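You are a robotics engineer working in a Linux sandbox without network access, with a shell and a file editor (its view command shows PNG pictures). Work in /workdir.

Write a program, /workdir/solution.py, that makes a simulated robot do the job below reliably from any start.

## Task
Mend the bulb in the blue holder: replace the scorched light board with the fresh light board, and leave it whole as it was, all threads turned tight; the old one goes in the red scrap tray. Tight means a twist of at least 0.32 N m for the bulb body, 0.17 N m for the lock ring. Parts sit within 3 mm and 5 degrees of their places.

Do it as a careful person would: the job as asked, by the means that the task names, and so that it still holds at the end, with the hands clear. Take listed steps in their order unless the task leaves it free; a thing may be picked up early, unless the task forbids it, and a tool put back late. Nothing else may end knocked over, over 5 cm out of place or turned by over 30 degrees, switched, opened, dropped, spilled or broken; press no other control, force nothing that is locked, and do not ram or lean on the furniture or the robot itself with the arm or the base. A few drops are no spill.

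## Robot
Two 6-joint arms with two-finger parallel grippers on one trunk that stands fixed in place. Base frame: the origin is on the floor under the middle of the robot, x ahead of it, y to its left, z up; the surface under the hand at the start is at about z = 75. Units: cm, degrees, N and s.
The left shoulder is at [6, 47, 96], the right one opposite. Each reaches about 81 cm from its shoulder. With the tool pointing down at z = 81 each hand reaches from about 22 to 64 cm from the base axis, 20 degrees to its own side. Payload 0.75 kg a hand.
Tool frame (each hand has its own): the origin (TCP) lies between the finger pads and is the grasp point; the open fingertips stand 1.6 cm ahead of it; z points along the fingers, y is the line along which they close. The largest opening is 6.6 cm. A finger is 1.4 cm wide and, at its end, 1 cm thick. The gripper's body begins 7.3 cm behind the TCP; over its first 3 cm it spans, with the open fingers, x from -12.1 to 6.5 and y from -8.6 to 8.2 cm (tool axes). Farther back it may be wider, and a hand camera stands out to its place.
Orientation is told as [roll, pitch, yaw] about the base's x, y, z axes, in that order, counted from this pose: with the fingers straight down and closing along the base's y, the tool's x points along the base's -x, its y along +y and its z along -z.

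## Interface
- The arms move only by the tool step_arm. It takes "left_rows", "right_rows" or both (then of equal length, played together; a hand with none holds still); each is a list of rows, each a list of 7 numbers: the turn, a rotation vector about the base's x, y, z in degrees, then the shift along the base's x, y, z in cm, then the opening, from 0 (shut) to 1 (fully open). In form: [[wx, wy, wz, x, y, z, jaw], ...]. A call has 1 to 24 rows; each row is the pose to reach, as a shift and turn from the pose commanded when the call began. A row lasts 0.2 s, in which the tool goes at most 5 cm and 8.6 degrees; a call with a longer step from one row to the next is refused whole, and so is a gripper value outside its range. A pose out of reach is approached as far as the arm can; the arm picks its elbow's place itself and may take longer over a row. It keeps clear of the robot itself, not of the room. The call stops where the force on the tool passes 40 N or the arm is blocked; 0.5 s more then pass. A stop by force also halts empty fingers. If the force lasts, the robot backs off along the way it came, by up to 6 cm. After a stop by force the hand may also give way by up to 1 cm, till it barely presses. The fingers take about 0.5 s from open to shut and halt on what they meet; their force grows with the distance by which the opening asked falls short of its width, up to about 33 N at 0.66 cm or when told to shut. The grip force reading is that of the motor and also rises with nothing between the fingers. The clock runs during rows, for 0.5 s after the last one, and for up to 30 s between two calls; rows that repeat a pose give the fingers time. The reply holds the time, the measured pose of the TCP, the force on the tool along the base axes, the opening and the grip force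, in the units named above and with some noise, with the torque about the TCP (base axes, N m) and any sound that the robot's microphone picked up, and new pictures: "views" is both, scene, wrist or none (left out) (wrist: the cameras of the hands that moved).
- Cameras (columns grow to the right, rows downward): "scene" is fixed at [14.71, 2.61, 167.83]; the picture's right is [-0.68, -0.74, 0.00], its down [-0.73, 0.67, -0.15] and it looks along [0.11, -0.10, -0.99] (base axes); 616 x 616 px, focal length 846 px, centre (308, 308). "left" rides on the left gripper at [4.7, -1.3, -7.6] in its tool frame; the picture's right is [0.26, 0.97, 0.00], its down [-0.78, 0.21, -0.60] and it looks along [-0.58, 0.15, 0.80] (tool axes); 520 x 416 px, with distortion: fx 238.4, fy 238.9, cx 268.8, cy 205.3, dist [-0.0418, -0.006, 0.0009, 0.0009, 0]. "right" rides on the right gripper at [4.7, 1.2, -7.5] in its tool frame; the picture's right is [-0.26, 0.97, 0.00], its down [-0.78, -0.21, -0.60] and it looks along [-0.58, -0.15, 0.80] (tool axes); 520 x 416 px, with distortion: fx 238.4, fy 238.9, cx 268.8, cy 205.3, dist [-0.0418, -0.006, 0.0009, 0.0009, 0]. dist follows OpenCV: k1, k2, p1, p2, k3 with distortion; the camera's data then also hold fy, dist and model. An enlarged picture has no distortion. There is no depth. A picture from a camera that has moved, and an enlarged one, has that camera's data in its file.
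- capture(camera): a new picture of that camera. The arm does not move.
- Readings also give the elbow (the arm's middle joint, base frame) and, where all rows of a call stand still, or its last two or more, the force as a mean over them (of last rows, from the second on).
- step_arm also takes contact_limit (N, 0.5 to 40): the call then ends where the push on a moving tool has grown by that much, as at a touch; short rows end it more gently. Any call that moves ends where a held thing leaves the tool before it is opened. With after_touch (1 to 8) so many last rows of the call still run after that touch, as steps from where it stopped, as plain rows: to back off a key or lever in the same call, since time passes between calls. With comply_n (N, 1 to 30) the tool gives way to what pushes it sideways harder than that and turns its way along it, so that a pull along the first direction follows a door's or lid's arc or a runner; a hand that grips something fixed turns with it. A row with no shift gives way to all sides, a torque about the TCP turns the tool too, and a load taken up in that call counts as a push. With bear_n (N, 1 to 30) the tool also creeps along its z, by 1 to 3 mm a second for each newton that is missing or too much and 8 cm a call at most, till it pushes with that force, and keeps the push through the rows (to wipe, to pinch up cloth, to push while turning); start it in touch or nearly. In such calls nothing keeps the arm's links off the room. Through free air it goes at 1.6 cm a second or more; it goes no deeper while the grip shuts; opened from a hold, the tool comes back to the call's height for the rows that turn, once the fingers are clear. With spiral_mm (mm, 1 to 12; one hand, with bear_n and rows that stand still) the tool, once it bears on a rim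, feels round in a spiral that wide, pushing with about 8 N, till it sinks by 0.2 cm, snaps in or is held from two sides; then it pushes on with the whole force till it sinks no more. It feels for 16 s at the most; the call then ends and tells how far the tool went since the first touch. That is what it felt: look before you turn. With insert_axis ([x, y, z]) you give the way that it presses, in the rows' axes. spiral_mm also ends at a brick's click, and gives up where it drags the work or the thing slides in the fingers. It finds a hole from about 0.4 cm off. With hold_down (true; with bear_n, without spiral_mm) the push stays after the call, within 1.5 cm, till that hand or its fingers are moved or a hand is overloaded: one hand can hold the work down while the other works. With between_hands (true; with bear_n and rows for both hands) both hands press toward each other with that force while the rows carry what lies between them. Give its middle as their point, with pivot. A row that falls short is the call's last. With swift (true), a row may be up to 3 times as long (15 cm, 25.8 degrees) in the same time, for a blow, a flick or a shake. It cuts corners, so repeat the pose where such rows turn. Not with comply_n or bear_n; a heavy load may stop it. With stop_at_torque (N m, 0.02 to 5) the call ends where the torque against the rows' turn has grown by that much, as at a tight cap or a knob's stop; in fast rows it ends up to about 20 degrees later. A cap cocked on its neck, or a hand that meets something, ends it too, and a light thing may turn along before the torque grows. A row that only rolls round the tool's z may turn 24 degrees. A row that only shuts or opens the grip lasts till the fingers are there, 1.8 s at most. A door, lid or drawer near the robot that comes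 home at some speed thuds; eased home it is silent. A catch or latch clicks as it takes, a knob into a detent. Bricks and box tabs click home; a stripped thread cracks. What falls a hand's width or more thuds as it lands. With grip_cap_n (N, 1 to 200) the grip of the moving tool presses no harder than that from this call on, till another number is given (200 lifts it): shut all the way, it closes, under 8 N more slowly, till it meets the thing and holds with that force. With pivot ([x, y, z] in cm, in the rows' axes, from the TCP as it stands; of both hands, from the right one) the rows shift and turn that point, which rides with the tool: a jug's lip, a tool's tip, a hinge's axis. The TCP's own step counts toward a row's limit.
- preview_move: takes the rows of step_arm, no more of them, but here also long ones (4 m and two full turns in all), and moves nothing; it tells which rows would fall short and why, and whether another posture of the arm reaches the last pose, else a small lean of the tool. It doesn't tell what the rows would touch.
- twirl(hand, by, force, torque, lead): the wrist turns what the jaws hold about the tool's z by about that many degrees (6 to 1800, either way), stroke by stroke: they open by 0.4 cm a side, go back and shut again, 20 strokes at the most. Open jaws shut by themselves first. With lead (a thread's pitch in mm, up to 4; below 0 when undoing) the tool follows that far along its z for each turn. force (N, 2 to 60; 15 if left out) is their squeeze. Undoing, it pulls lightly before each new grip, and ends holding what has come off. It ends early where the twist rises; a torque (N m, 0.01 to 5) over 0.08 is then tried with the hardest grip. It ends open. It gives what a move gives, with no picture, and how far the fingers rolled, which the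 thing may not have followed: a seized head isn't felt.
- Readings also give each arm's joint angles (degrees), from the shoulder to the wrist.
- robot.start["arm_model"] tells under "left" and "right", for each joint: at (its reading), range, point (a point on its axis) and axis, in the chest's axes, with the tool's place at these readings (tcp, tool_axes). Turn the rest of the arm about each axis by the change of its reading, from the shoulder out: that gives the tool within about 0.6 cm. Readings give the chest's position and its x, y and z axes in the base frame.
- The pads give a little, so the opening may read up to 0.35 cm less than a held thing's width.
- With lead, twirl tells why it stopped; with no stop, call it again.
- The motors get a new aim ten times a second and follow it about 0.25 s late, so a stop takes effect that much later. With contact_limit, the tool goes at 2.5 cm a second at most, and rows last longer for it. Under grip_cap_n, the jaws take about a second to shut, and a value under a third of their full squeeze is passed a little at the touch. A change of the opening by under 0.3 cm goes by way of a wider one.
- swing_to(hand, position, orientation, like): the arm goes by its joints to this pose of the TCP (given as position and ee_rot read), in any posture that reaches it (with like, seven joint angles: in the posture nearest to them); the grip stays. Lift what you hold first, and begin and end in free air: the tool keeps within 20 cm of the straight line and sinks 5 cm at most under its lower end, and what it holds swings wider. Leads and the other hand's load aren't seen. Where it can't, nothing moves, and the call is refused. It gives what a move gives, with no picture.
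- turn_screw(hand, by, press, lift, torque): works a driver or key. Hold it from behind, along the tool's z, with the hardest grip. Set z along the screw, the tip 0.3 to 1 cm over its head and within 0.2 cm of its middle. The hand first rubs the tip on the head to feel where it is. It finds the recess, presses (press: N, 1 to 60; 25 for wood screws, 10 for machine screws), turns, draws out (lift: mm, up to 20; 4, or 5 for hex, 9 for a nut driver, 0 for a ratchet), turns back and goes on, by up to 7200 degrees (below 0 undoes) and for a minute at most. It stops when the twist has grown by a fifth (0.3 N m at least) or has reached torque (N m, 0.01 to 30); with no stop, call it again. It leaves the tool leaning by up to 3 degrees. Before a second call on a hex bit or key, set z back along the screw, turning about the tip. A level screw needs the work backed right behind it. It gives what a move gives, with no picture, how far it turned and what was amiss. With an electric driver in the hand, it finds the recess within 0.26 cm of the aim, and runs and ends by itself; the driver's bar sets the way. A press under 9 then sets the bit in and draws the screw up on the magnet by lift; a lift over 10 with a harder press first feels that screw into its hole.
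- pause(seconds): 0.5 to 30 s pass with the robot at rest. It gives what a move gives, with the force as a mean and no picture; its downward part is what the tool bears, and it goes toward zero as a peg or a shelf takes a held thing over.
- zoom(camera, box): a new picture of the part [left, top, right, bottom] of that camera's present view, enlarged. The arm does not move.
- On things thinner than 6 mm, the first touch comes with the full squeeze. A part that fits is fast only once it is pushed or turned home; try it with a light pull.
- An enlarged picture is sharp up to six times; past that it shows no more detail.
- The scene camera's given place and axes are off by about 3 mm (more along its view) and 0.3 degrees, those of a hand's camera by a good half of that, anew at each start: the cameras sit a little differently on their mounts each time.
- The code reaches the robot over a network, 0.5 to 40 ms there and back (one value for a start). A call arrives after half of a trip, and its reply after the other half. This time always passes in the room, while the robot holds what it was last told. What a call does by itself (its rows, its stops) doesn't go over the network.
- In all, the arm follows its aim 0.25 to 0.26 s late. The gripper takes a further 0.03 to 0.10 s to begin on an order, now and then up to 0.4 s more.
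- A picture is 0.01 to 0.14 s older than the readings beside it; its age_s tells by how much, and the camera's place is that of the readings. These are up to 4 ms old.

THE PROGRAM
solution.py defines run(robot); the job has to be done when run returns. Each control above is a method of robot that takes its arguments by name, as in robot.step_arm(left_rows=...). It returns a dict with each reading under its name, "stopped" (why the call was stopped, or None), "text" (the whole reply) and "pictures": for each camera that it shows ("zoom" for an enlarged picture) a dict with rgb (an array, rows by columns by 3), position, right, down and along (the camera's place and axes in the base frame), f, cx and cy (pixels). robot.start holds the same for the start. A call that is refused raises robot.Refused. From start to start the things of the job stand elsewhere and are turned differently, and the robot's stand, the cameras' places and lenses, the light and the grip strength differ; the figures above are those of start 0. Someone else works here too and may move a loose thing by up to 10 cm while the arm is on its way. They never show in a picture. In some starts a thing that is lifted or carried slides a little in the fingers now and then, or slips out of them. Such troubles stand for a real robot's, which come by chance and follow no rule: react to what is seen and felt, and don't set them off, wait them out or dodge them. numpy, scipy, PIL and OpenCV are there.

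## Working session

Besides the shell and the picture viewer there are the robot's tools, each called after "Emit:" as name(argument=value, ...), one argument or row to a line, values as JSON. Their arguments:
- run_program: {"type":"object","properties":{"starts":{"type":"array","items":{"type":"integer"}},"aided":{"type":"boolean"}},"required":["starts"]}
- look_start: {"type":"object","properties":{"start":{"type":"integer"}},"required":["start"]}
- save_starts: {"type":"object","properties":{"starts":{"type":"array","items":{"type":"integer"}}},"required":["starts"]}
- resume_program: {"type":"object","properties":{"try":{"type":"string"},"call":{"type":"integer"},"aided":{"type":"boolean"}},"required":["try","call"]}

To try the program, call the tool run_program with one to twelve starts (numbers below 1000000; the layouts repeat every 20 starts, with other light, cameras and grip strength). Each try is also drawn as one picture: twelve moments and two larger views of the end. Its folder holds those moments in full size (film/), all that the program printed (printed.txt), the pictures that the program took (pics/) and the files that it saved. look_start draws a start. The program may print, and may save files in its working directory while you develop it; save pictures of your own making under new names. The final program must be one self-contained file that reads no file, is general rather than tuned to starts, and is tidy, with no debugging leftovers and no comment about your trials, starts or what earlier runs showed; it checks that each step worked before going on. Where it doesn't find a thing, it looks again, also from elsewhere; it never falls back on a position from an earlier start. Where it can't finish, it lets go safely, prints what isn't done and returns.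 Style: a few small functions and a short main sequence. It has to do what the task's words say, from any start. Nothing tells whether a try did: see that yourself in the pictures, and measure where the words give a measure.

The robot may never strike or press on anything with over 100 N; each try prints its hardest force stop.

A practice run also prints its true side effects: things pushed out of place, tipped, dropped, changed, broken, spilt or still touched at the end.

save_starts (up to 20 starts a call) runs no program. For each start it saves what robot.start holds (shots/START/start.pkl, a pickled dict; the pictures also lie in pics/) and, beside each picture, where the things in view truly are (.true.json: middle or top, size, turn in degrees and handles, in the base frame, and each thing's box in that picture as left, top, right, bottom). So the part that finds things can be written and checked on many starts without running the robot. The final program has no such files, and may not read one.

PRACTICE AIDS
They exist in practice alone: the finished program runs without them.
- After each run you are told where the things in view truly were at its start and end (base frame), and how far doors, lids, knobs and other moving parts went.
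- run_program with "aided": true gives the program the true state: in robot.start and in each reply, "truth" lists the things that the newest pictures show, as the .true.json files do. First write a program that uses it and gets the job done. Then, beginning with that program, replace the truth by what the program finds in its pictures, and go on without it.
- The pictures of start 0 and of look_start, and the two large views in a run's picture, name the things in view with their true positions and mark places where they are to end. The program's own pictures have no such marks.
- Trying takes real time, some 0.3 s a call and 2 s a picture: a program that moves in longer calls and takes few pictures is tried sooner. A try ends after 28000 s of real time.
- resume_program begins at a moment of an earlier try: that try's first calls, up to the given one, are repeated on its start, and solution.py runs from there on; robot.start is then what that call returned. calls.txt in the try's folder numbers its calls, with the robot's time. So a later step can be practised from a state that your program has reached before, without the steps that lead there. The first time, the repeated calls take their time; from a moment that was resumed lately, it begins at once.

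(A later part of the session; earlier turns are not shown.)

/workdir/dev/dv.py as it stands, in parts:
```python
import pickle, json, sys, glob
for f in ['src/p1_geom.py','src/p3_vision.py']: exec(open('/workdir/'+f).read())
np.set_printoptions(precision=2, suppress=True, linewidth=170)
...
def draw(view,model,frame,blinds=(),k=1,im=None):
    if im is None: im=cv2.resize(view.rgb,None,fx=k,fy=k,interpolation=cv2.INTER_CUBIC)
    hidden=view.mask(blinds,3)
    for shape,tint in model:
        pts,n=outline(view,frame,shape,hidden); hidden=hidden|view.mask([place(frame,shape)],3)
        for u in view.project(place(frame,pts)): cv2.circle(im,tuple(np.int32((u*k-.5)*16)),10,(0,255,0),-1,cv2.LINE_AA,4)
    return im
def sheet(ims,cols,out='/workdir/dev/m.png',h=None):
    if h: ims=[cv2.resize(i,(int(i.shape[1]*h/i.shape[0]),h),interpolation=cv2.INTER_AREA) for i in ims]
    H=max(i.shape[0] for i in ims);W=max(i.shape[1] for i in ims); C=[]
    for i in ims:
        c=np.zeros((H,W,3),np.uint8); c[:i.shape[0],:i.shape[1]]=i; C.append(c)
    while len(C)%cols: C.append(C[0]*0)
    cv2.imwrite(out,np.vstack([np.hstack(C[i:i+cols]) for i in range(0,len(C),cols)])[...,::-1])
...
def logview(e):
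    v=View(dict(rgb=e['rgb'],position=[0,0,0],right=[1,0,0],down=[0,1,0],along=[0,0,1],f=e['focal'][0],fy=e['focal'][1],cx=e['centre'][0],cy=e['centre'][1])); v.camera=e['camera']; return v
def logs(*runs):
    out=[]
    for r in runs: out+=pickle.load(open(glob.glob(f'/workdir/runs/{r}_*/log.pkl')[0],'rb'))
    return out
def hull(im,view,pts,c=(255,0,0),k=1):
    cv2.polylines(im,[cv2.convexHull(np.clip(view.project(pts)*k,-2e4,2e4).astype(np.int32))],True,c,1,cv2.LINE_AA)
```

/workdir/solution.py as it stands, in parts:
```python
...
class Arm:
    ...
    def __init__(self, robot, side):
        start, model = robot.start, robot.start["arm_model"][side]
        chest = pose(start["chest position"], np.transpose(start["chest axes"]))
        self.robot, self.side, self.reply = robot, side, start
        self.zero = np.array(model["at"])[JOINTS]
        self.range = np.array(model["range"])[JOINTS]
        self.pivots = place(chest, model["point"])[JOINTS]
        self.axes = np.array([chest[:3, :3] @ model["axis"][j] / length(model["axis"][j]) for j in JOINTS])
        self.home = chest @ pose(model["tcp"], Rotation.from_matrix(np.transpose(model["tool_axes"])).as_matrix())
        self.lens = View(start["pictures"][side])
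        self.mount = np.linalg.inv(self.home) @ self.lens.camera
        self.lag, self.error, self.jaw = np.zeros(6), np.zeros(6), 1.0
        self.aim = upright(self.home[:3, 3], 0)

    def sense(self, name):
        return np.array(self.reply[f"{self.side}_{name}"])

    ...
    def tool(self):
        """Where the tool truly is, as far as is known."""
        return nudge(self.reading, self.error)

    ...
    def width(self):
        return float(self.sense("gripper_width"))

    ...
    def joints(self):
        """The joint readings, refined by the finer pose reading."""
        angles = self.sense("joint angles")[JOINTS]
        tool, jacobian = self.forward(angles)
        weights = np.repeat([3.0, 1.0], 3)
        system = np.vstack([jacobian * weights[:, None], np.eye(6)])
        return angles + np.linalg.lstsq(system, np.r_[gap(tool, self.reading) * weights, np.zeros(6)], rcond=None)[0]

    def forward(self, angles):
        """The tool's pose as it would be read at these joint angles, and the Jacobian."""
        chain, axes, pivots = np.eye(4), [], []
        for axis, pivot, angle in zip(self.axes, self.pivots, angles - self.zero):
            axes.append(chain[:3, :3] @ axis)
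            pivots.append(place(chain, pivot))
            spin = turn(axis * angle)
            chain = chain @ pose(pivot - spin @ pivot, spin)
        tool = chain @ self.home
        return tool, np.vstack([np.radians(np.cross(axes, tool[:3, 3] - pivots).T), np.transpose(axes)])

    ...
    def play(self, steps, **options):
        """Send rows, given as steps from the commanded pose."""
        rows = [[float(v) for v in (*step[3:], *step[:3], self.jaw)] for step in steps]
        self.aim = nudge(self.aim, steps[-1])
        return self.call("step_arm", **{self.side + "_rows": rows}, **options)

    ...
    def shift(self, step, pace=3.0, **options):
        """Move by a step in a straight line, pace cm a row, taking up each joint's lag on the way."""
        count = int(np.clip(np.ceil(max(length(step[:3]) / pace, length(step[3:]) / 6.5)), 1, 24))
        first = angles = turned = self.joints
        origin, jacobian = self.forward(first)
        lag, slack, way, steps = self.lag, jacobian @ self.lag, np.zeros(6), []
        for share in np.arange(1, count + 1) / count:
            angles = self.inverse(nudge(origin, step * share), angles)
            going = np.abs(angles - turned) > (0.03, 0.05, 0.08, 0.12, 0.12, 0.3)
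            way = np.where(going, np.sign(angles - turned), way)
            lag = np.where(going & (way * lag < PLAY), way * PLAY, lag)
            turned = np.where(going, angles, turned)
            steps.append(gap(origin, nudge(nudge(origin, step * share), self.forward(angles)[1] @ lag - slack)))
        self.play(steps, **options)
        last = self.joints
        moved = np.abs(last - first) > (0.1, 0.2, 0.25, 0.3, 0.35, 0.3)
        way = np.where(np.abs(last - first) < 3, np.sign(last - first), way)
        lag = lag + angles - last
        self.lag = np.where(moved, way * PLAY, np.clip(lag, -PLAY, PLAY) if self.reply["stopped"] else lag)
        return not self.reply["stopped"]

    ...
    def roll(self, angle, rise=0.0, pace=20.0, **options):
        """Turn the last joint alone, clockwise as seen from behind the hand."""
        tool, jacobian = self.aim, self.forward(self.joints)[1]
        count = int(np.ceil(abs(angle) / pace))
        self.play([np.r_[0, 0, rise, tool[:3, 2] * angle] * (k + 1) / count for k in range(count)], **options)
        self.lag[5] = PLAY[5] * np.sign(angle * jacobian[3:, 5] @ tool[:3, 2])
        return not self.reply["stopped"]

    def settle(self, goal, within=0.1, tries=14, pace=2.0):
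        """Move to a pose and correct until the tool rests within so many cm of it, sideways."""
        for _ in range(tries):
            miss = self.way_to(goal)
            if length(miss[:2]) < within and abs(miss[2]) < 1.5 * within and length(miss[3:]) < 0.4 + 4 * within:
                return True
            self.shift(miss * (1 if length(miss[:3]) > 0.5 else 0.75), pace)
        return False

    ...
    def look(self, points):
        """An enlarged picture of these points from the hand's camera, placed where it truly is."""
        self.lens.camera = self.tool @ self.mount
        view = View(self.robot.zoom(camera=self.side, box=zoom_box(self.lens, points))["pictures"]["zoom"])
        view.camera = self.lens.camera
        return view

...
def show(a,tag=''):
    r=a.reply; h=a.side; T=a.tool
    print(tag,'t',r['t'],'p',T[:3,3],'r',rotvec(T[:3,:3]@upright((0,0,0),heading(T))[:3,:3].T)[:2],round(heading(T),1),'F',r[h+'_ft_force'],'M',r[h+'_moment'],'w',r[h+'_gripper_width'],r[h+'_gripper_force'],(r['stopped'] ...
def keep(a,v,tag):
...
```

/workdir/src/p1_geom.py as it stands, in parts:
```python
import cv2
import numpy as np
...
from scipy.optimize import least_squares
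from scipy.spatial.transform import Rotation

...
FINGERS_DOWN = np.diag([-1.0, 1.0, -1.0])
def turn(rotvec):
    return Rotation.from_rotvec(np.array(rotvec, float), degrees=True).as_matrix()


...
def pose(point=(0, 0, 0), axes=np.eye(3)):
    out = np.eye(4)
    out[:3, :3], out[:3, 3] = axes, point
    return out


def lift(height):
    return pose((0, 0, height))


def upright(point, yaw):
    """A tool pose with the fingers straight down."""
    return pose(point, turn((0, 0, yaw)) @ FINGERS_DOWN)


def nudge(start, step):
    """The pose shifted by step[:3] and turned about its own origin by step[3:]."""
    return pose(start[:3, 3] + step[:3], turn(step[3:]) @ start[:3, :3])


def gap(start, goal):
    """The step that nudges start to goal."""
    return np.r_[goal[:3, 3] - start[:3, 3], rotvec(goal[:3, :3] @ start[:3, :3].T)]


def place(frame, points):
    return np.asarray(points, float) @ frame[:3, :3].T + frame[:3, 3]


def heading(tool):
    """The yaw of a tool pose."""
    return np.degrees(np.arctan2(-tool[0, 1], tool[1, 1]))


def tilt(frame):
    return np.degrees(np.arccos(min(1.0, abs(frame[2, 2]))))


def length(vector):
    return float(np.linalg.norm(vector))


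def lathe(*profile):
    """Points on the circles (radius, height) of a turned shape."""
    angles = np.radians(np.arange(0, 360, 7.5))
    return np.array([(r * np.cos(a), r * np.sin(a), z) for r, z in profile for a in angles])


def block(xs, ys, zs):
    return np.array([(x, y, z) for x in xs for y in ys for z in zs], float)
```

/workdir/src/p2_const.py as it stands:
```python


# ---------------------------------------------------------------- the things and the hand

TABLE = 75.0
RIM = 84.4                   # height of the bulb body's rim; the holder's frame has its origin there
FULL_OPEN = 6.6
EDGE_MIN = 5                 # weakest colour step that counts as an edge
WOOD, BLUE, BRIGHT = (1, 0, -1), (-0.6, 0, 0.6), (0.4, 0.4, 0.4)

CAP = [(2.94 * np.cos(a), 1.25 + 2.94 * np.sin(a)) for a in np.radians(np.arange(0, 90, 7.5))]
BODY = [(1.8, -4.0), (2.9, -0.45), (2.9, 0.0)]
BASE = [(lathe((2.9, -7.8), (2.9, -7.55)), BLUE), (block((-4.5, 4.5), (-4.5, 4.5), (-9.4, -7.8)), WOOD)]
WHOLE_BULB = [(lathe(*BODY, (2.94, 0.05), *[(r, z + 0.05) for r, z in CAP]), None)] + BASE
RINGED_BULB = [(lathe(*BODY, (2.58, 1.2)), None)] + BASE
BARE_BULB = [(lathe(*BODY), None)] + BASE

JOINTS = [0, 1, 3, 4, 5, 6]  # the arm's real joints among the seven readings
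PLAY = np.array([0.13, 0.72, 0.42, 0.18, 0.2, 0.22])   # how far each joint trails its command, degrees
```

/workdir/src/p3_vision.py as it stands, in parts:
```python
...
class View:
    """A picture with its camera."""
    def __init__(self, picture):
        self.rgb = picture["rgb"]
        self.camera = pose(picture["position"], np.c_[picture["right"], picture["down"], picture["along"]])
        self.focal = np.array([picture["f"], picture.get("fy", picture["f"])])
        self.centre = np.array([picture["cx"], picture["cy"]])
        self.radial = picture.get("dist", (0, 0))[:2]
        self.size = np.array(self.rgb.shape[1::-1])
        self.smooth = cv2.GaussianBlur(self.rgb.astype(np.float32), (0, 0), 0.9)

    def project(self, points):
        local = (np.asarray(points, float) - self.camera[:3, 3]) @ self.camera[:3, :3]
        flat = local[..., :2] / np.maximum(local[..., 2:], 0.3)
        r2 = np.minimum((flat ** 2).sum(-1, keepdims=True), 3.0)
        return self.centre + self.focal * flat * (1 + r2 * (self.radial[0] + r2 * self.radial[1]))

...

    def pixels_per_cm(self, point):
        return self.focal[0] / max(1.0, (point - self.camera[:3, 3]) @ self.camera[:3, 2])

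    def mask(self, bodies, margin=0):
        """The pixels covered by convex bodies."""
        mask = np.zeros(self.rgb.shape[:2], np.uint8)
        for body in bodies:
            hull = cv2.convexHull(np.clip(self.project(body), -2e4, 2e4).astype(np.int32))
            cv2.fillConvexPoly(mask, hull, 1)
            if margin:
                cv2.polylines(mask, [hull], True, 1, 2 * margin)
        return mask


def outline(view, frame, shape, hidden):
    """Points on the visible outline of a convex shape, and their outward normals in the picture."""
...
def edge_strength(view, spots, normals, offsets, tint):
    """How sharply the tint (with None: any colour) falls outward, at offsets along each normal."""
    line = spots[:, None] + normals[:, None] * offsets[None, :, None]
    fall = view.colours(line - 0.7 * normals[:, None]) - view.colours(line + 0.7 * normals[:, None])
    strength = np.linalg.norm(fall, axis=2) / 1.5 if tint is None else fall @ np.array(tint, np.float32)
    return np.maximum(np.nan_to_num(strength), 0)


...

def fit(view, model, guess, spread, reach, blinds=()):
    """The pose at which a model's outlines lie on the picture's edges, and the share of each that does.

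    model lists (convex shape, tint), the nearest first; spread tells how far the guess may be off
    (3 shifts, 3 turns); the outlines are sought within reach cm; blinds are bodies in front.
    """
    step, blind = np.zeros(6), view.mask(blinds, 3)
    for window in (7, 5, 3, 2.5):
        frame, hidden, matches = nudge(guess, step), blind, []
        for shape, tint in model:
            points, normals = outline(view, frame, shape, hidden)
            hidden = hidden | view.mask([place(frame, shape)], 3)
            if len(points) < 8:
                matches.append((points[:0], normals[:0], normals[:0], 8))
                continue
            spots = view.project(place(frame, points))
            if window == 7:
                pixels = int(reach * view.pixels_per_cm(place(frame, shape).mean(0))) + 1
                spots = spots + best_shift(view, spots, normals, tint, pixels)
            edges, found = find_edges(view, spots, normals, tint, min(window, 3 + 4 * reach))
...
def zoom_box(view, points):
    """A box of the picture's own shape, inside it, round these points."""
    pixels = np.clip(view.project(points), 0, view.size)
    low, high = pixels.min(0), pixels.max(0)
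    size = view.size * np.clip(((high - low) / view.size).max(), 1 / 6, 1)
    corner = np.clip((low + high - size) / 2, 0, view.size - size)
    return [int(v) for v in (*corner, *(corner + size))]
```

View /workdir/dev/m.png

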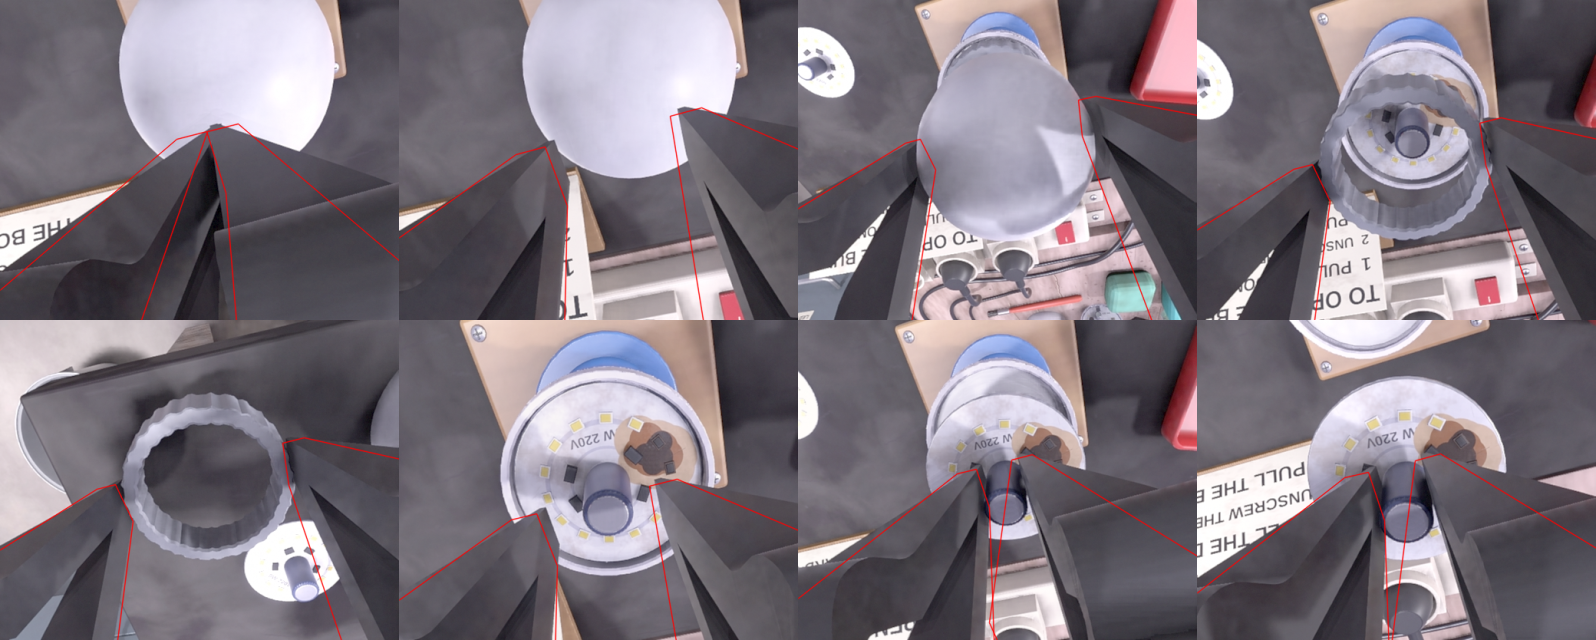

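```bash
cd /workdir && cat > dev/b3.py <<'E'
exec(open('/workdir/dev/dv.py').read())
H=pose((36,-4.5,RIM))
def fingers(T,w):
    return [place(T,np.r_[block((-.6,.6),(s*w/2,s*(w/2+.6)),(1.6,)),block((-.9,.9),(s*w/2,),(-5.5,)),block((-3,3),(s*(w/2+1.6),s*(w/2+4)),(-5.5,))]) for s in (-1,1)]
def calib(L,model):
    R=[nudge(e['tool'],-e['error']) for e in L]; C=[]
    for e in L:
        v=logview(e); f,s=fit(v,model,H,np.array([.5,.5,.4,2,2,2]),.5,fingers(e['tool'],e['width'])); C.append(H@np.linalg.inv(f)@v.camera)
    m=L[0]['mount']
    def res(p): return np.concatenate([gap(nudge(r,p[:6])@nudge(m,p[6:]),c)/[.03,.03,.03,.1,.1,.1] for r,c in zip(R,C)]+[p[6:]/.25])
    o=least_squares(res,np.r_[L[0]['error'],np.zeros(6)]); print('err',o.x[:6],'mount',o.x[6:]); print((o.fun[:-6].reshape(-1,6)*[.03,.03,.03,.1,.1,.1]))
    return o.x
RINGV=lathe((2.56,-.2),(2.56,1.2))
for name,model in [('old',RINGED_BULB),('sep',[(RINGV,None)]+BARE_BULB)]:
    print(name); x=calib(logs('011'),model)
L=logs('009','012','013','014','015')
M=nudge(L[0]['mount'],x[6:])
def fixed(e):
    v=logview(e); T=nudge(nudge(e['tool'],-e['error']),x[:6]); v.camera=T@M; return v,T
for i,model in [(0,WHOLE_BULB),(3,WHOLE_BULB),(4,WHOLE_BULB),(7,[(RINGV,None)]+BARE_BULB),(8,[(RINGV,None)]+BARE_BULB),(12,BARE_BULB),(13,BARE_BULB),(14,BARE_BULB),(15,BARE_BULB),(22,[(RINGV,None)]+BARE_BULB)]:
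    v,T=fixed(L[i]); f,s=fit(v,model,H,np.array([.5,.5,.4,2,2,2]),.5,fingers(T,L[i]['width'])); print(i,L[i]['tag'],T[:3,3],gap(H,f),np.array(s))
DOME=[(lathe((2.94,0),*CAP),None)]
RING=[(lathe((2.17,1.4)),None),(lathe((2.56,0),(2.56,1.4)),None)]
BOARD=[(lathe((.6,.2),(.6,2.15)),None),(lathe((2.6,0),(2.6,.2)),None)]
ims=[]
for i,model,d in [(5,DOME,1.9),(6,DOME,1.9),(9,RING,2.3),(10,RING,2.3),(11,RING,None),(20,RING,2.2),(21,RING,2.2),(13,BOARD,0),(14,BOARD,0),(16,BOARD,2.3),(19,BOARD,2.3)]:
    v,T=fixed(L[i]); g=T@pose((0,0,d),FINGERS_DOWN) if d else (pose((26.2,-21.4,75)) if d is None else H@lift(-.42))
    bl=fingers(T,L[i]['width']); f,s=fit(v,model,g,np.array([.4,.4,.4,4,4,.01]),.6,bl); print(i,L[i]['tag'],f[:3,3],round(tilt(f),1),gap(g,f),np.array(s),round(v.pixels_per_cm(f[:3,3])))
    im=draw(v,model,f,bl)
    for b in bl: hull(im,v,b)
    ims.append(im)
sheet(ims,4,h=330)
E
python3 dev/b3.py
```

```text
old
err [ 0.04  0.56 -0.27 -3.27 -5.75  2.1 ] mount [ 0.16 -0.11  0.02  0.07 -0.03  0.01]
[[-0.   -0.03  0.01  0.02 -0.01 -0.07]
 [-0.01  0.02 -0.01  0.03 -0.07  0.19]
 [ 0.03 -0.    0.02 -0.05  0.07  0.06]
 [-0.   -0.02 -0.    0.09 -0.02  0.07]
 [-0.01  0.02 -0.01 -0.02  0.01 -0.07]
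 [ 0.01  0.01 -0.01 -0.04  0.03 -0.18]]
sep
err [ 0.05  0.56 -0.31 -3.28 -5.73  2.1 ] mount [ 0.14 -0.12  0.01  0.07  0.03  0.01]
[[-0.   -0.03  0.01  0.01 -0.01 -0.08]
 [-0.01  0.03 -0.01  0.01 -0.06  0.2 ]
 [ 0.02 -0.01  0.03 -0.04  0.05  0.04]
 [-0.02 -0.02  0.    0.12 -0.06  0.06]
 [ 0.01  0.01 -0.01 -0.01  0.07 -0.04]
 [ 0.    0.01 -0.01 -0.05  0.02 -0.18]]
0 align [35.85 -4.06 93.13] [-0.09 -0.19 -0.09 -0.44 -0.33  0.35] [0.98 0.81 0.95]
3 align [36.02 -4.6  89.83] [-0.01  0.04  0.16 -0.11 -0.19 -0.05] [0.96 1.   0.99]
4 align [36.08 -4.33 86.72] [ 0.05  0.07  0.14 -0.14 -0.32 -0.45] [0.9  1.   0.98]
7 align [36.21 -4.15 90.08] [-0.13  0.09  0.09 -0.37 -1.05  0.15] [0.76 0.24 1.   0.96]
8 align [36.09 -4.33 86.31] [-0.06  0.1   0.01 -0.18 -0.91 -0.49] [0.75 0.25 0.97 0.99]
12 bare 91 [36.08 -4.48 91.18] [ 0.03  0.02 -0.05  0.08  0.1   0.33] [0.84 1.   0.99]
13 bare 91 z [36.08 -4.48 91.18] [ 0.01  0.02 -0.05  0.02 -0.11  0.38] [0.95 1.   0.99]
14 bare 88.5 z [36.01 -4.47 88.59] [ 0.03  0.05 -0.07 -0.01 -0.25 -0.07] [0.95 0.98 1.  ]
15 bare 86.2 z [36.   -4.48 86.48] [ 0.05  0.09 -0.05  0.02 -0.35 -0.28] [0.96 0.95 1.  ]
22 ringed 92 [36.05 -4.41 92.32] [-0.05  0.   -0.01  0.04 -0.11  0.5 ] [0.7  0.87 1.   0.99]
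5 dome gripped [36.01 -4.43 84.61] 2.3 [-0.09 -0.    0.08 -1.64  1.69 -0.  ] [0.83] 35
6 dome held [36.18 -4.08 88.27] 0.8 [-0.06  0.02  0.06 -0.16  0.92  0.  ] [0.75] 34
9 ring held [36.01 -4.7  86.75] 4.2 [-0.02  0.02 -0.25  2.44  3.31  0.  ] [0.55 0.73] 39
10 ring held [ 26.33 -21.11  77.49] 2.2 [ 0.01  0.02 -0.29 -0.94  2.06 -0.  ] [0.63 0.64] 39
11 ring parked [ 26.45 -21.06  74.66] 0.7 [ 0.25  0.34 -0.34  0.37 -0.56 -0.  ] [0.66 0.65] 38
20 ring over [35.92 -4.52 86.74] 1.9 [-0.09 -0.03 -0.33 -0.65  1.54 -0.  ] [0.58 0.69] 36
21 ring over [35.97 -4.56 85.06] 2.6 [-0.08 -0.04 -0.3  -0.55  2.27  0.  ] [0.55 0.72] 33
13 bare 91 z [36.02 -4.48 83.79] 0.8 [ 0.02  0.02 -0.19 -0.27  0.75  0.  ] [0.81 0.86] 46
14 bare 88.5 z [36.11 -4.48 83.95] 3.9 [ 0.11  0.02 -0.03 -0.99 -3.75 -0.  ] [0.67 0.87] 46
16 board held [36.33 -4.45 86.52] 0.4 [ 0.14 -0.03 -0.49 -0.88  0.58 -0.  ] [0.83 0.89] 38
19 held [41.08 -4.38 89.7 ] 2.8 [ 0.06  0.02 -0.23  0.02 -2.84 -0.  ] [0.77 0.85] 49
```

View /workdir/dev/m.png

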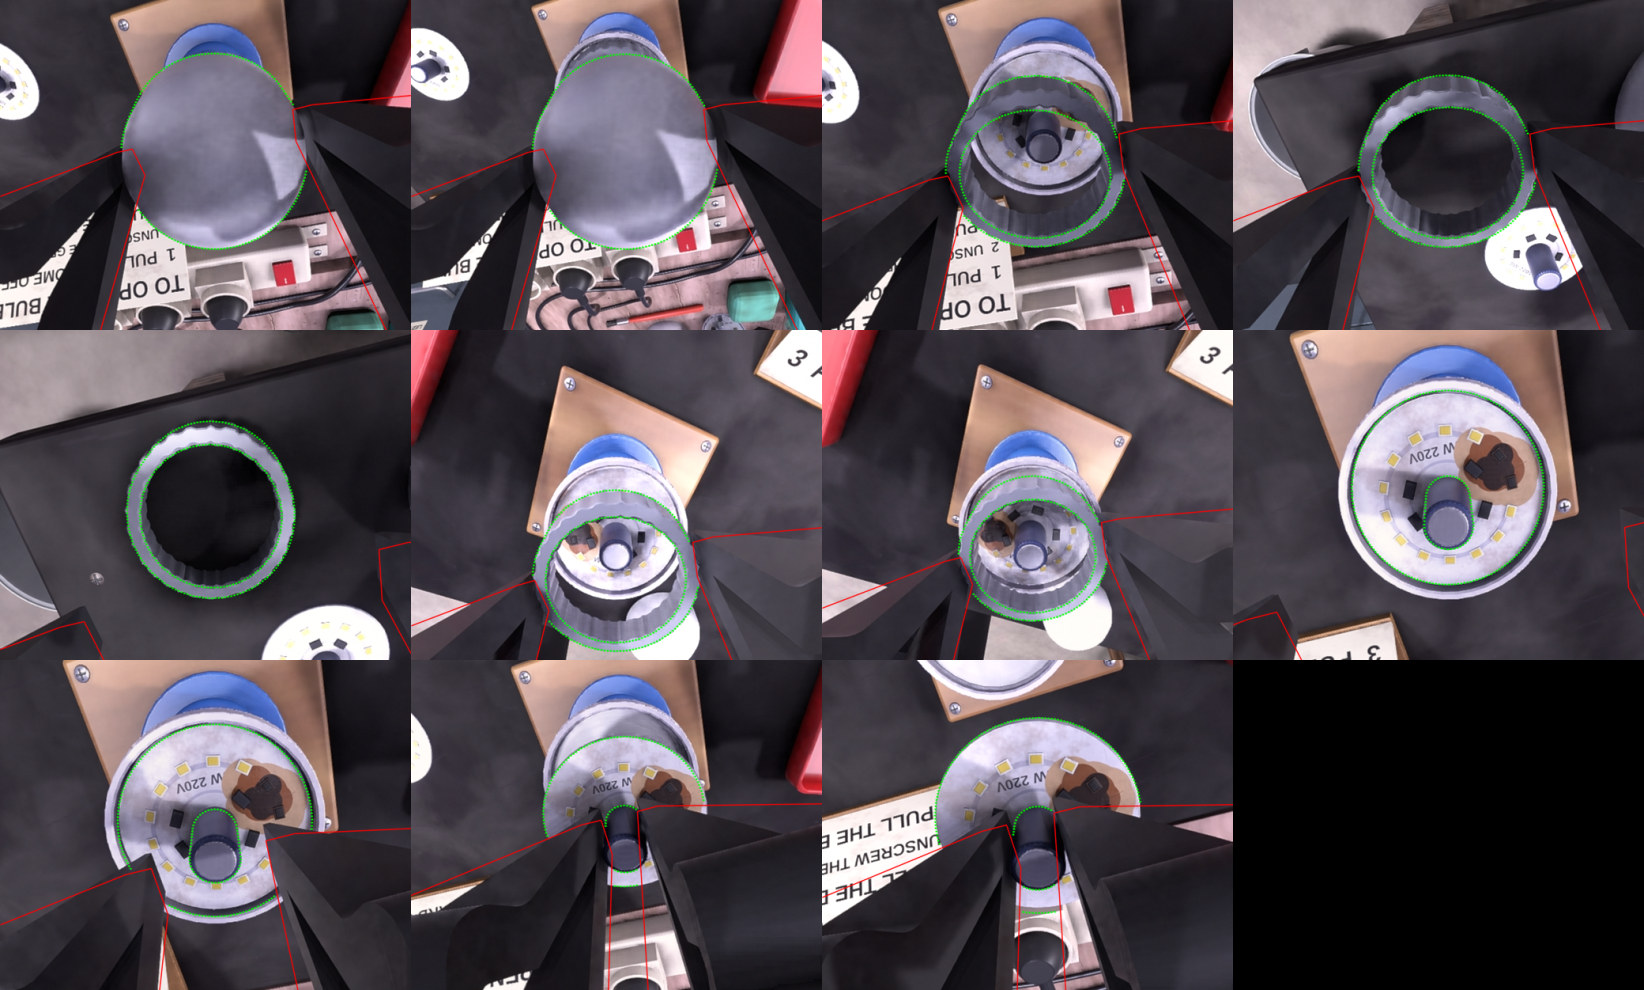

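```bash
cd /workdir && cat > dev/b4.py <<'E'
exec(open('/workdir/dev/b3.py').read().split("RINGV=")[0])
from scipy.optimize import minimize
x=np.array([0.04,0.56,-0.22,-3.27,-5.75,2.1,0.16,-0.11,0.02,0.07,-0.03,0.01])
L=logs('009','012','013','014','015','011'); M=nudge(L[0]['mount'],x[6:])
def fixed(e):
    v=logview(e); T=nudge(nudge(e['tool'],-e['error']),x[:6]); v.camera=T@M; return v,T
def ref(i,blind):
    v,T=fixed(L[i]); bl=fingers(T,L[i]['width'])
    f,s=fit(v,BARE_BULB,H,np.array([.2,.2,.2,1,1,1]),.25,bl+[place(H,b) for b in blind]); print(i,gap(H,f),np.array(s)); return v,f,bl
def score(items,shape,front=None):
    tot=0
    for v,f,bl in items:
        hid=v.mask(bl+([place(f,front)] if front is not None else []),3); p,n=outline(v,f,shape,hid)
        if len(p)>8: tot+=np.sqrt(edge_strength(v,v.project(place(f,p)),n,np.array([-.7,0,.7]),None)).mean()
    return tot/len(items)
def scan(items,fn,A,B,front=None):
    S=np.array([[score(items,fn(a,b),front) for b in B] for a in A]); i,j=np.unravel_index(S.argmax(),S.shape); print('best',round(A[i],3),round(B[j],3),round(S.max(),2))
ar=np.arange
cap=lambda r,z,rz=None:[(r*np.cos(a),z+(rz or r)*np.sin(a)) for a in np.radians(np.arange(0,90,7.5))]
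print('dome'); D=[ref(i,[lathe((3.05,0),*cap(3.05,1.3))]) for i in (0,3,4,5)]
for rz in (2.7,2.8,2.95,3.1): print(rz,end=' '); scan(D,lambda r,z:lathe((2.9,0),*cap(r,z,rz)),ar(2.86,3.08,.015),ar(.9,1.9,.05))
print('ring'); R=[ref(i,[lathe((2.7,0),(2.7,1.4))]) for i in (7,8,22)]; R2=[(v,f@lift(.14),b) for v,f,b in [ref(i,[lathe((2.7,0),(2.7,1.5))]) for i in (23,25,27)]]
for it in (R,R2):
    scan(it,lambda r,z:lathe((r,z)),ar(2.4,2.7,.015),ar(.9,1.6,.03)); scan(it,lambda r,z:lathe((r,z)),ar(2.0,2.3,.015),ar(.9,1.6,.03))
print('board'); B=[ref(i,[]) for i in (12,13,14,15)]
scan(B,lambda r,z:lathe((r,z)),ar(2.45,2.66,.01),ar(-.5,-.1,.02)); scan(B,lambda r,z:lathe((r,-.2),(r,z)),ar(.5,.7,.01),ar(1.4,2,.02))
scan(B,lambda r,z:lathe((r,z)),ar(2.66,2.82,.01),ar(-.1,.1,.02))
v,f,b=B[1]; im=cv2.resize(v.rgb,None,fx=2,fy=2,interpolation=cv2.INTER_CUBIC); v2=D[2][0]
sheet([im,cv2.resize(v2.rgb,None,fx=2,fy=2,interpolation=cv2.INTER_CUBIC)],2,h=640)
E
python3 dev/b4.py
```

```text
dome
0 [-0.13 -0.13 -0.14 -0.83 -0.68  0.4 ] [0.29 0.76 0.98]
3 [ 0.02  0.01  0.11  0.17 -0.05  0.  ] [0. 1. 1.]
4 [ 0.08  0.03  0.11  0.21 -0.15 -0.4 ] [0. 1. 1.]
5 [ 0.1   0.04  0.12  0.29 -0.11 -0.43] [0.   1.   0.98]
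2.7 best 2.95 1.55 4.63
2.8 best 2.965 1.45 4.59
2.95 best 2.98 1.35 4.5
3.1 best 2.98 1.25 4.42
ring
7 [ 0.02  0.05  0.11 -0.05 -0.04  0.22] [0.75 1.   0.99]
8 [ 0.03  0.06  0.12  0.1  -0.32 -0.47] [0.85 1.   0.99]
22 [-0.    0.01  0.15  0.02  0.16  0.46] [0.92 1.   0.98]
23 [ 0.18 -0.1   0.09 -0.39 -0.5  -0.69] [0.   0.   0.96]
25 [ 0.06 -0.12  0.13  1.33  0.57  0.38] [0.4  0.95 0.96]
27 [ 0.01 -0.04  0.09 -0.02  0.08 -0.17] [1.   1.   0.99]
best 2.565 1.05 4.83
best 2.15 0.96 4.27
best 2.655 0.9 2.82
best 2.18 1.14 2.37
board
12 [0.02 0.02 0.03 0.08 0.02 0.33] [0.84 1.   0.99]
13 [-0.    0.02  0.03  0.02 -0.19  0.37] [0.96 1.   0.99]
14 [ 0.02  0.05  0.02 -0.01 -0.33 -0.06] [0.95 0.98 1.  ]
15 [ 0.04  0.09  0.04  0.03 -0.42 -0.26] [0.96 0.98 1.  ]
best 2.57 -0.3 6.88
best 0.62 1.64 5.8
best 2.67 -0.04 6.7
```

View /workdir/dev/m.png

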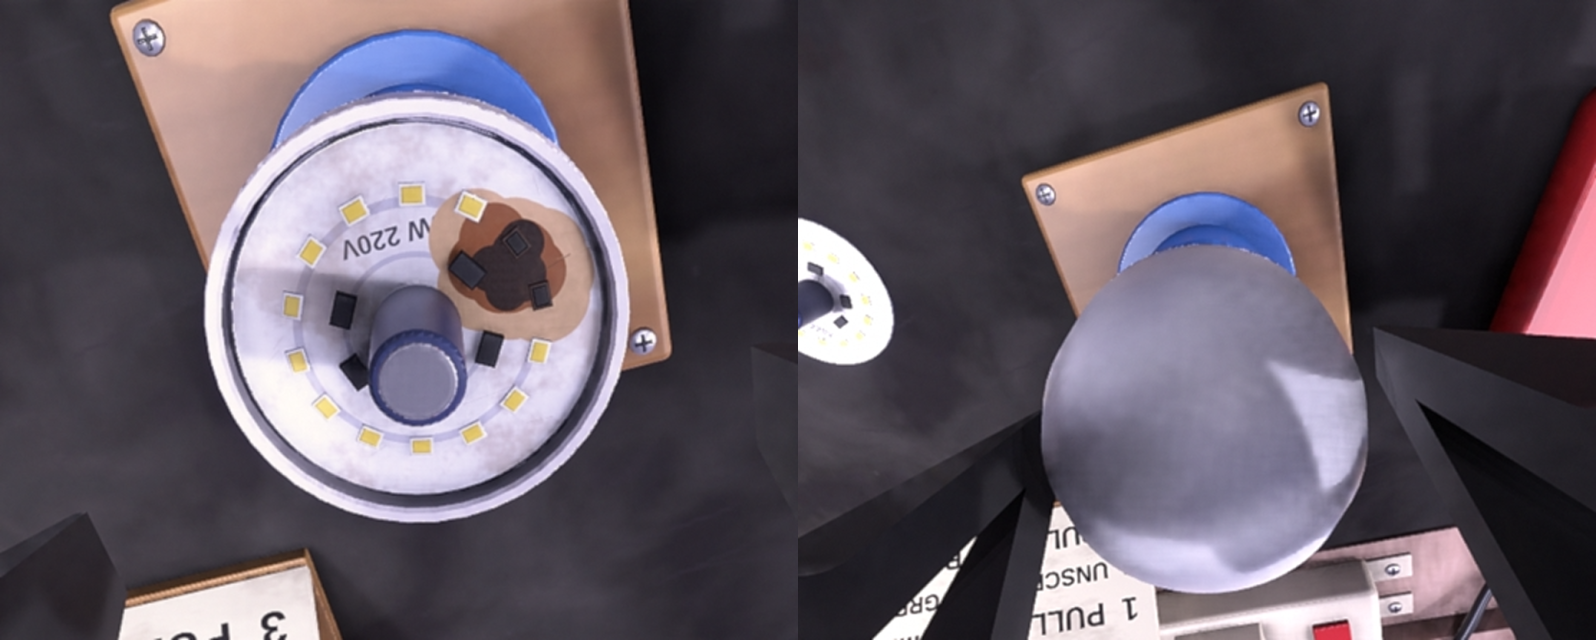

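```bash
cd /workdir && cat > dev/b5.py <<'E'
exec(open('/workdir/dev/b4.py').read().split("print('dome')")[0])
for half,fl in [(4.5,2.9),(4.53,2.92),(4.55,2.93)]:
    BASE=[(lathe((fl,-7.8),(fl,-7.55)),BLUE),(block((-half,half),(-half,half),(-9.4,-7.8)),WOOD)]
    BARE_BULB=[(lathe(*BODY),None)]+BASE
    print('==',half); B=[ref(i,[]) for i in (12,14,15)]; P=[ref(i,[lathe((3.05,0),(3.05,1))]) for i in (12,14,15)]
    if half==4.5:
        body=lathe(*BODY)
        scan(B,lambda h,z:block((-h,h),(-h,h),(-9.4,z)),ar(4.4,4.65,.01),ar(-8,-7.6,.05),body); scan(B,lambda r,z:lathe((r,-7.8),(r,z)),ar(2.8,3.05,.01),ar(-7.8,-7.4,.05),body)
    if half==4.53:
        D=[ref(i,[lathe((3.05,0),*cap(3.05,1.3))]) for i in (3,4,5)]
        for rz in (2.5,2.6,2.7,2.8,2.95): print(rz,end=' '); scan(D,lambda r,z:lathe((2.9,0),*cap(r,z,rz)),ar(2.86,3.08,.015),ar(1.1,2.1,.05))
        R=[ref(i,[lathe((2.7,0),(2.7,1.4))]) for i in (7,8,22)]
        scan(R,lambda r,z:lathe((r,z)),ar(2.4,2.7,.015),ar(.9,1.6,.03)); scan(R,lambda r,z:lathe((r,z)),ar(2.0,2.3,.015),ar(.9,1.6,.03))
E
python3 dev/b5.py
```

```text
== 4.5
12 [0.02 0.02 0.03 0.08 0.02 0.33] [0.84 1.   0.99]
14 [ 0.02  0.05  0.02 -0.01 -0.33 -0.06] [0.95 0.98 1.  ]
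15 [ 0.04  0.09  0.04  0.03 -0.42 -0.26] [0.96 0.98 1.  ]
12 [0.04 0.01 0.1  0.13 0.13 0.29] [0.   1.   0.98]
14 [ 0.04 -0.01  0.07  0.4  -0.13 -0.22] [0. 1. 1.]
15 [ 0.06  0.03  0.09  0.43 -0.19 -0.48] [0. 1. 1.]
best 4.48 -7.75 7.07
best 2.89 -7.45 5.46
== 4.53
12 [ 0.03  0.02 -0.01  0.02 -0.09  0.26] [0.86 1.   0.98]
14 [ 0.02  0.05  0.   -0.07 -0.49 -0.47] [0.95 1.   1.  ]
15 [ 0.04  0.09  0.02 -0.04 -0.59 -0.73] [0.96 1.   1.  ]
12 [ 0.06 -0.01 -0.03  0.21  0.04  0.27] [0.   1.   0.98]
14 [ 0.06 -0.02 -0.05  0.39 -0.23 -0.23] [0. 1. 1.]
15 [ 0.08  0.02 -0.02  0.44 -0.28 -0.5 ] [0. 1. 1.]
3 [ 0.04 -0.   -0.02  0.21 -0.11  0.  ] [0.   1.   0.99]
4 [ 0.1   0.02  0.    0.23 -0.19 -0.4 ] [0. 1. 1.]
5 [ 0.11  0.03  0.01  0.28 -0.25 -0.47] [0.   1.   0.98]
2.5 best 2.95 1.75 4.35
2.6 best 2.95 1.7 4.38
2.7 best 2.965 1.6 4.34
2.8 best 2.965 1.55 4.35
2.95 best 2.965 1.45 4.26
7 [ 0.05  0.05 -0.02 -0.17 -0.07  0.22] [0.68 1.   0.99]
8 [ 0.04  0.06  0.03  0.06 -0.44 -0.49] [0.9  1.   0.99]
22 [ 0.03  0.02  0.   -0.12  0.13  0.46] [0.7  1.   0.98]
best 2.58 1.11 4.78
best 2.165 1.05 4.37
== 4.55
12 [ 0.05  0.01 -0.04 -0.01 -0.1   0.22] [0.95 1.   0.96]
14 [ 0.02  0.05 -0.01 -0.13 -0.58 -0.76] [0.95 1.   0.89]
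15 [ 0.04  0.09  0.02 -0.08 -0.67 -1.06] [0.96 1.   0.91]
12 [ 0.06 -0.01 -0.12  0.19 -0.07  0.26] [0.   1.   0.97]
14 [ 0.07 -0.02 -0.13  0.37 -0.27 -0.26] [0. 1. 1.]
15 [ 0.09  0.02 -0.09  0.41 -0.32 -0.53] [0. 1. 1.]
```

```bash
cd /workdir && mkdir -p old && cp src/*.py old/ && python3 - <<'E'
s=open('src/p1_geom.py').read()
s=s[:s.index('def upright')]+'''def standing(point, yaw=0.0):
    return pose(point, turn((0, 0, yaw)))


def upright(point, yaw):
    """A tool pose with the fingers straight down."""
    return standing(point, yaw) @ pose(axes=FINGERS_DOWN)


'''+s[s.index('def nudge'):]
s=s.replace('import cv2','from dataclasses import dataclass\n\nimport cv2',1).replace('from scipy.spatial.transform','from scipy.spatial import cKDTree\nfrom scipy.spatial.transform')
s=s.replace('''def length(vector):''','''def wrap(angle):
    return (angle + 180) % 360 - 180


def length(vector):''')
s=s.rstrip()+'''


def sheet(centre, half, height, pitch=0.25):
    """A level grid of points round a centre."""
    xs, ys = (c + np.arange(-h, h + pitch / 2, pitch) for c, h in zip(centre, half))
    return np.stack(np.broadcast_arrays(xs[:, None], ys[None, :], float(height)), -1)
'''
open('src/p1_geom.py','w').write(s)
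E
cat > src/p2_const.py <<'E'


# ---------------------------------------------------------------- the things and the hand

TABLE = 75.0
RIM = 84.4                   # height of the bulb body's rim; the holder's frame has its origin there
PITCH = 0.15                 # of the lock ring's thread
THREAD = 0.3                 # its length
TIGHT = 0.42                 # N m, enough for the ring and for the body, which takes the same twist
TRIES = 5

EDGE_MIN = 5                 # weakest colour step that counts as an edge
WOOD, BLUE, RED = (1, 0, -1), (-0.6, 0, 0.6), (1, -0.5, -0.5)


@dataclass(eq=False)
class Part:
    """A loose thing; its frame has the origin in the middle of its underside."""
    name: str
    model: list              # (convex shape, tint) pairs, the nearest to the camera first
    seat: float = 0.0        # height of its underside over the rim, when it is fitted
    width: float = 0.0       # where it is gripped
    grasp: float = 0.0       # height of the TCP over its underside
    opening: float = 0.0     # of the fingers, to pass round it

    @property
    def points(self):
        return np.vstack([shape for shape, _ in self.model])

    @property
    def in_hand(self):
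        """Its frame in the tool's, when it is held as meant."""
        return pose((0, 0, self.grasp), FINGERS_DOWN)


CAP = [(2.95 * np.cos(a), 1.55 + 2.65 * np.sin(a)) for a in np.radians(np.arange(0, 91, 7.5))]
BOARD = [(lathe((0.62, 0.15), (0.62, 2.08)), None), (lathe((2.57, 0), (2.57, 0.15)), None)]
DOME = Part("dome", [(lathe((2.92, 0), *CAP), None)], 0.05, 5.85, 1.85, 6.6)
RING = Part("lock ring", [(lathe((2.16, 1.35)), None), (lathe((2.57, 0), (2.57, 1.35)), None)], -0.2, 5.08, 2.0, 6.3)
OLD = Part("scorched board", BOARD, -0.45, 1.13, 2.15, 3.0)
FRESH = Part("fresh board", BOARD, -0.45, 1.13, 2.15, 3.0)
TRAY = Part("scrap tray", [(block((-5.5, 5.5), (-4.5, 4.5), (1.0, 2.2)), RED)])
TRAY_FLOOR = 0.4

BODY = [(1.8, -4.0), (2.89, -0.45), (2.89, 0.0)]
BASE = [(lathe((2.9, -7.8), (2.9, -7.5)), BLUE), (block((-4.51, 4.51), (-4.51, 4.51), (-9.4, -7.8)), WOOD)]
WHOLE_BULB = [(lathe(*BODY, (2.92, DOME.seat), *[(r, z + DOME.seat) for r, z in CAP]), None)] + BASE
BULB_TOP = RIM + DOME.seat + CAP[-1][1]
POST_TOP = RIM + OLD.seat + 2.15

FULL_OPEN = 6.6
TIP = 1.6                    # of the fingers, ahead of the TCP
HAND = np.vstack([block(np.linspace(-3.6, 3.6, 5), np.linspace(-8.6, 8.6, 11), (-7.3,)),
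                  block((5, 6.5), (-3, -1.5, 0, 1.5, 3), (-7.3,)),
                  block(np.linspace(-12.1, -5, 5), (-4, -2, 0, 2, 4), (-7.3,))])
CHEST = 15.5                 # how far the robot's chest stands out
MAX_LEAN = 5.0               # of the tool, to reach a thing
JOINTS = [0, 1, 3, 4, 5, 6]  # the arm's real joints among the seven readings
PLAY = np.array([0.13, 0.72, 0.42, 0.18, 0.2, 0.22])   # how far each joint trails its command, degrees


def fingers(width):
    """The two fingers as convex bodies in the tool's frame."""
    return [np.vstack([block((-0.6, 0.6), (0, 0.6), (TIP,)), block((-0.9, 0.9), (0,), (-5.5,)),
                       block((-3, 3), (1.6, 4), (-5.5,))]) * (1, side, 1) + (0, side * width / 2, 0)
            for side in (-1, 1)]


class Trouble(Exception):
    """A step that can't be finished."""
E
python3 - <<'E'
s=open('/workdir/src/p3_vision.py').read()
s=s.replace('''        self.smooth = cv2.GaussianBlur(self.rgb.astype(np.float32), (0, 0), 0.9)
''','''        self.smooth = cv2.GaussianBlur(self.rgb.astype(np.float32), (0, 0), 0.9)
        self.blind = np.zeros(self.rgb.shape[:2], np.uint8)
''')
s=s.replace('''    def pixels_per_cm''','''    def sample(self, points):
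        """The colours at an n x m grid of points; NaN where they aren't in sight."""
        pixels = self.project(points)
        cols, rows = np.moveaxis(np.clip(pixels, 0, self.size - 1).astype(int), -1, 0)
        return np.where(self.blind[rows, cols, None] > 0, np.nan, self.colours(pixels))

    def pixels_per_cm''')
s=s.replace('''    def mask(self, bodies, margin=0):
        """The pixels covered by convex bodies."""''','''    def mask(self, bodies):
        """The pixels covered by convex bodies, with a margin."""''')
s=s.replace('''            if margin:
                cv2.polylines(mask, [hull], True, 1, 2 * margin)''','''            cv2.polylines(mask, [hull], True, 1, 6)''')
s=s.replace('def fit(view, model, guess, spread, reach, blinds=()):','def fit(view, model, guess, spread, reach):')
s=s.replace('''    model lists (convex shape, tint), the nearest first; spread tells how far the guess may be off
    (3 shifts, 3 turns); the outlines are sought within reach cm; blinds are bodies in front.
''','''    spread tells how far the guess may be off (3 shifts, 3 turns); outlines are sought within reach cm.
''')
s=s.replace('step, blind = np.zeros(6), view.mask(blinds, 3)','step = np.zeros(6)').replace('nudge(guess, step), blind, []','nudge(guess, step), view.blind, []').replace('view.mask([place(frame, shape)], 3)','view.mask([place(frame, shape)])')
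s=s.rstrip()+'''


def around(frame, radius=4.5):
    return place(frame, lathe((radius, 0), (radius - 1, 3.5)))


# ---------------------------------------------------------------- finding things in pictures

def round_things(view, grid):
    """The points of a level grid where something light, about as wide as the bulb's parts, stands out."""
    shade = np.log(view.sample(grid)[..., 2] + 10)
    light = ndimage.maximum_filter(np.nan_to_num(shade), 3)
    contrasts = []
    for angle in np.radians(np.arange(0, 360, 22.5)):
        way = np.array([np.cos(angle), np.sin(angle)]) / (grid[1, 0, 0] - grid[0, 0, 0])
        inner, outer = (ndimage.shift(image, -np.rint(way * radius), order=0, cval=np.nan)
                        for image, radius in ((light, 2.3), (shade, 3.9)))
        contrasts.append(np.nan_to_num(inner - outer))
    score = ndimage.gaussian_filter(np.percentile(contrasts, 30, axis=0), 1)
    peaks = (score == ndimage.maximum_filter(score, 21)) & (score > 0.12)
    return list(grid[peaks][np.argsort(-score[peaks])][:8])


def red_things(view, grid):
    """The pose of the largest red patch on a level grid, in a list, if it is large enough for the tray."""
    red, green, blue = np.moveaxis(view.sample(grid) + 5, -1, 0)
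    labels, count = ndimage.label((red > 1.5 * green) & (blue > 0.8 * green))
    patch = grid[labels == np.bincount(labels.ravel(), minlength=2)[1:].argmax() + 1]
    if len(patch) * (grid[1, 0, 0] - grid[0, 0, 0]) ** 2 < 25:
        return []
    centre, (along, across), angle = cv2.minAreaRect(patch[:, :2].astype(np.float32))
    return [standing((*centre, TABLE), angle if along > across else angle + 90)]


def candidates(view, part, centre, half):
    """Poses on the bench, within half (x, y) of the centre, where the part may be."""
    if part is TRAY:
        return red_things(view, sheet(centre, half, TABLE + 2))
    return [pose((*point[:2], TABLE)) for point in round_things(view, sheet(centre, half, TABLE + 0.8))]


def tones(view, frame, *circles):
    """The colours in sight on circles (radius, height) round a frame's axis."""
    colours = view.sample(place(frame, lathe(*circles))[None])[0]
    return colours[~np.isnan(colours[:, 0])] + 5


def scorched(view, frame):
    """Whether a board has a brown stain outside its circle of lights."""
    red, _, blue = tones(view, frame, (2.05, 0.15), (2.2, 0.15)).T
    return np.mean(red / blue > 1.22 * np.median(red / blue)) > 0.04


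def hollow(view, frame):
    """Whether the middle of a round thing is much darker than its edge."""
    middle, edge = tones(view, frame, (0.3, 0), (1.2, 0), (1.5, 0)), tones(view, frame, (2.35, 1.0))
    return len(middle) > 0 and np.median(middle[:, 2]) < 0.7 * np.median(edge[:, 2])


def recognise(view, part, guess):
    """The part's pose if it is what lies near the guess, else None."""
    spread = (1, 1, 0.25, 1, 1, 15 if part is TRAY else 0.01)
    frame, shares = fit(view, part.model, guess, spread, 1.5)
    if shares[-1] < 0.5 or abs(frame[2, 3] - guess[2, 3]) > 1.0:
        return None
    if part is not TRAY and hollow(view, frame) != (part is RING):
        return None
    if part in (OLD, FRESH) and scorched(view, frame) != (part is OLD):
        return None
    return frame


def not_mat(view, holder, half):
    """The points round the holder where the view shows anything but the bare mat."""
    grid = sheet(holder[:2, 3], half, TABLE, 0.5)
    shade = np.log(view.sample(grid) + 10)
    mat = np.log(np.median(tones(view, holder, (7.5, TABLE - RIM), (9, TABLE - RIM)), axis=0) + 5)
    unlike = shade - mat
    plain = (np.abs(unlike).max(-1) < 0.42) & (np.ptp(unlike, axis=-1) < 0.2)
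    plain[[0, -1]] = plain[:, [0, -1]] = False
    return grid[~plain][:, :2]
'''
open('/workdir/src/p3_vision.py','w').write(s)
E
cat > src/p4_arm.py <<'E'


# ---------------------------------------------------------------- the scene camera and the arms

class SceneCamera:
    def __init__(self, robot):
        self.robot, self.lens = robot, View(robot.start["pictures"]["scene"])

    def look(self, points):
        return View(self.robot.zoom(camera="scene", box=zoom_box(self.lens, points))["pictures"]["zoom"])


class Arm:
    """An arm: its kinematics, the friction lag of its joints, the error of its pose reading and its load."""

    def __init__(self, robot, side):
        start, model = robot.start, robot.start["arm_model"][side]
        chest = pose(start["chest position"], np.transpose(start["chest axes"]))
        self.robot, self.side, self.reply = robot, side, start
        self.zero = np.array(model["at"])[JOINTS]
        self.pivots = place(chest, model["point"])[JOINTS]
        self.axes = np.array([chest[:3, :3] @ model["axis"][j] / length(model["axis"][j]) for j in JOINTS])
        self.home = chest @ pose(model["tcp"], Rotation.from_matrix(np.transpose(model["tool_axes"])).as_matrix())
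        self.shoulder, elbow, wrist = self.pivots[[1, 2, 4]]
        self.reach = length(elbow - self.shoulder) + length(wrist - elbow) - 0.3
        self.wrist = place(np.linalg.inv(self.home), wrist)
        self.lens = View(start["pictures"][side])
        self.mount = np.linalg.inv(self.home) @ self.lens.camera
        self.aim = FINGERS_DOWN          # the commanded tool axes
        self.lag, self.error, self.jaw = np.zeros(6), np.zeros(6), 1.0
        self.load, self.held, self.sounds = None, None, ""

    def sense(self, name):
        return np.array(self.reply[f"{self.side}_{name}"])

    @property
    def reading(self):
        axes = Rotation.from_euler("xyz", self.sense("ee_rot"), degrees=True).as_matrix()
        return pose(self.sense("position"), axes @ FINGERS_DOWN)

    @property
    def tool(self):
        """Where the tool truly is, as far as is known."""
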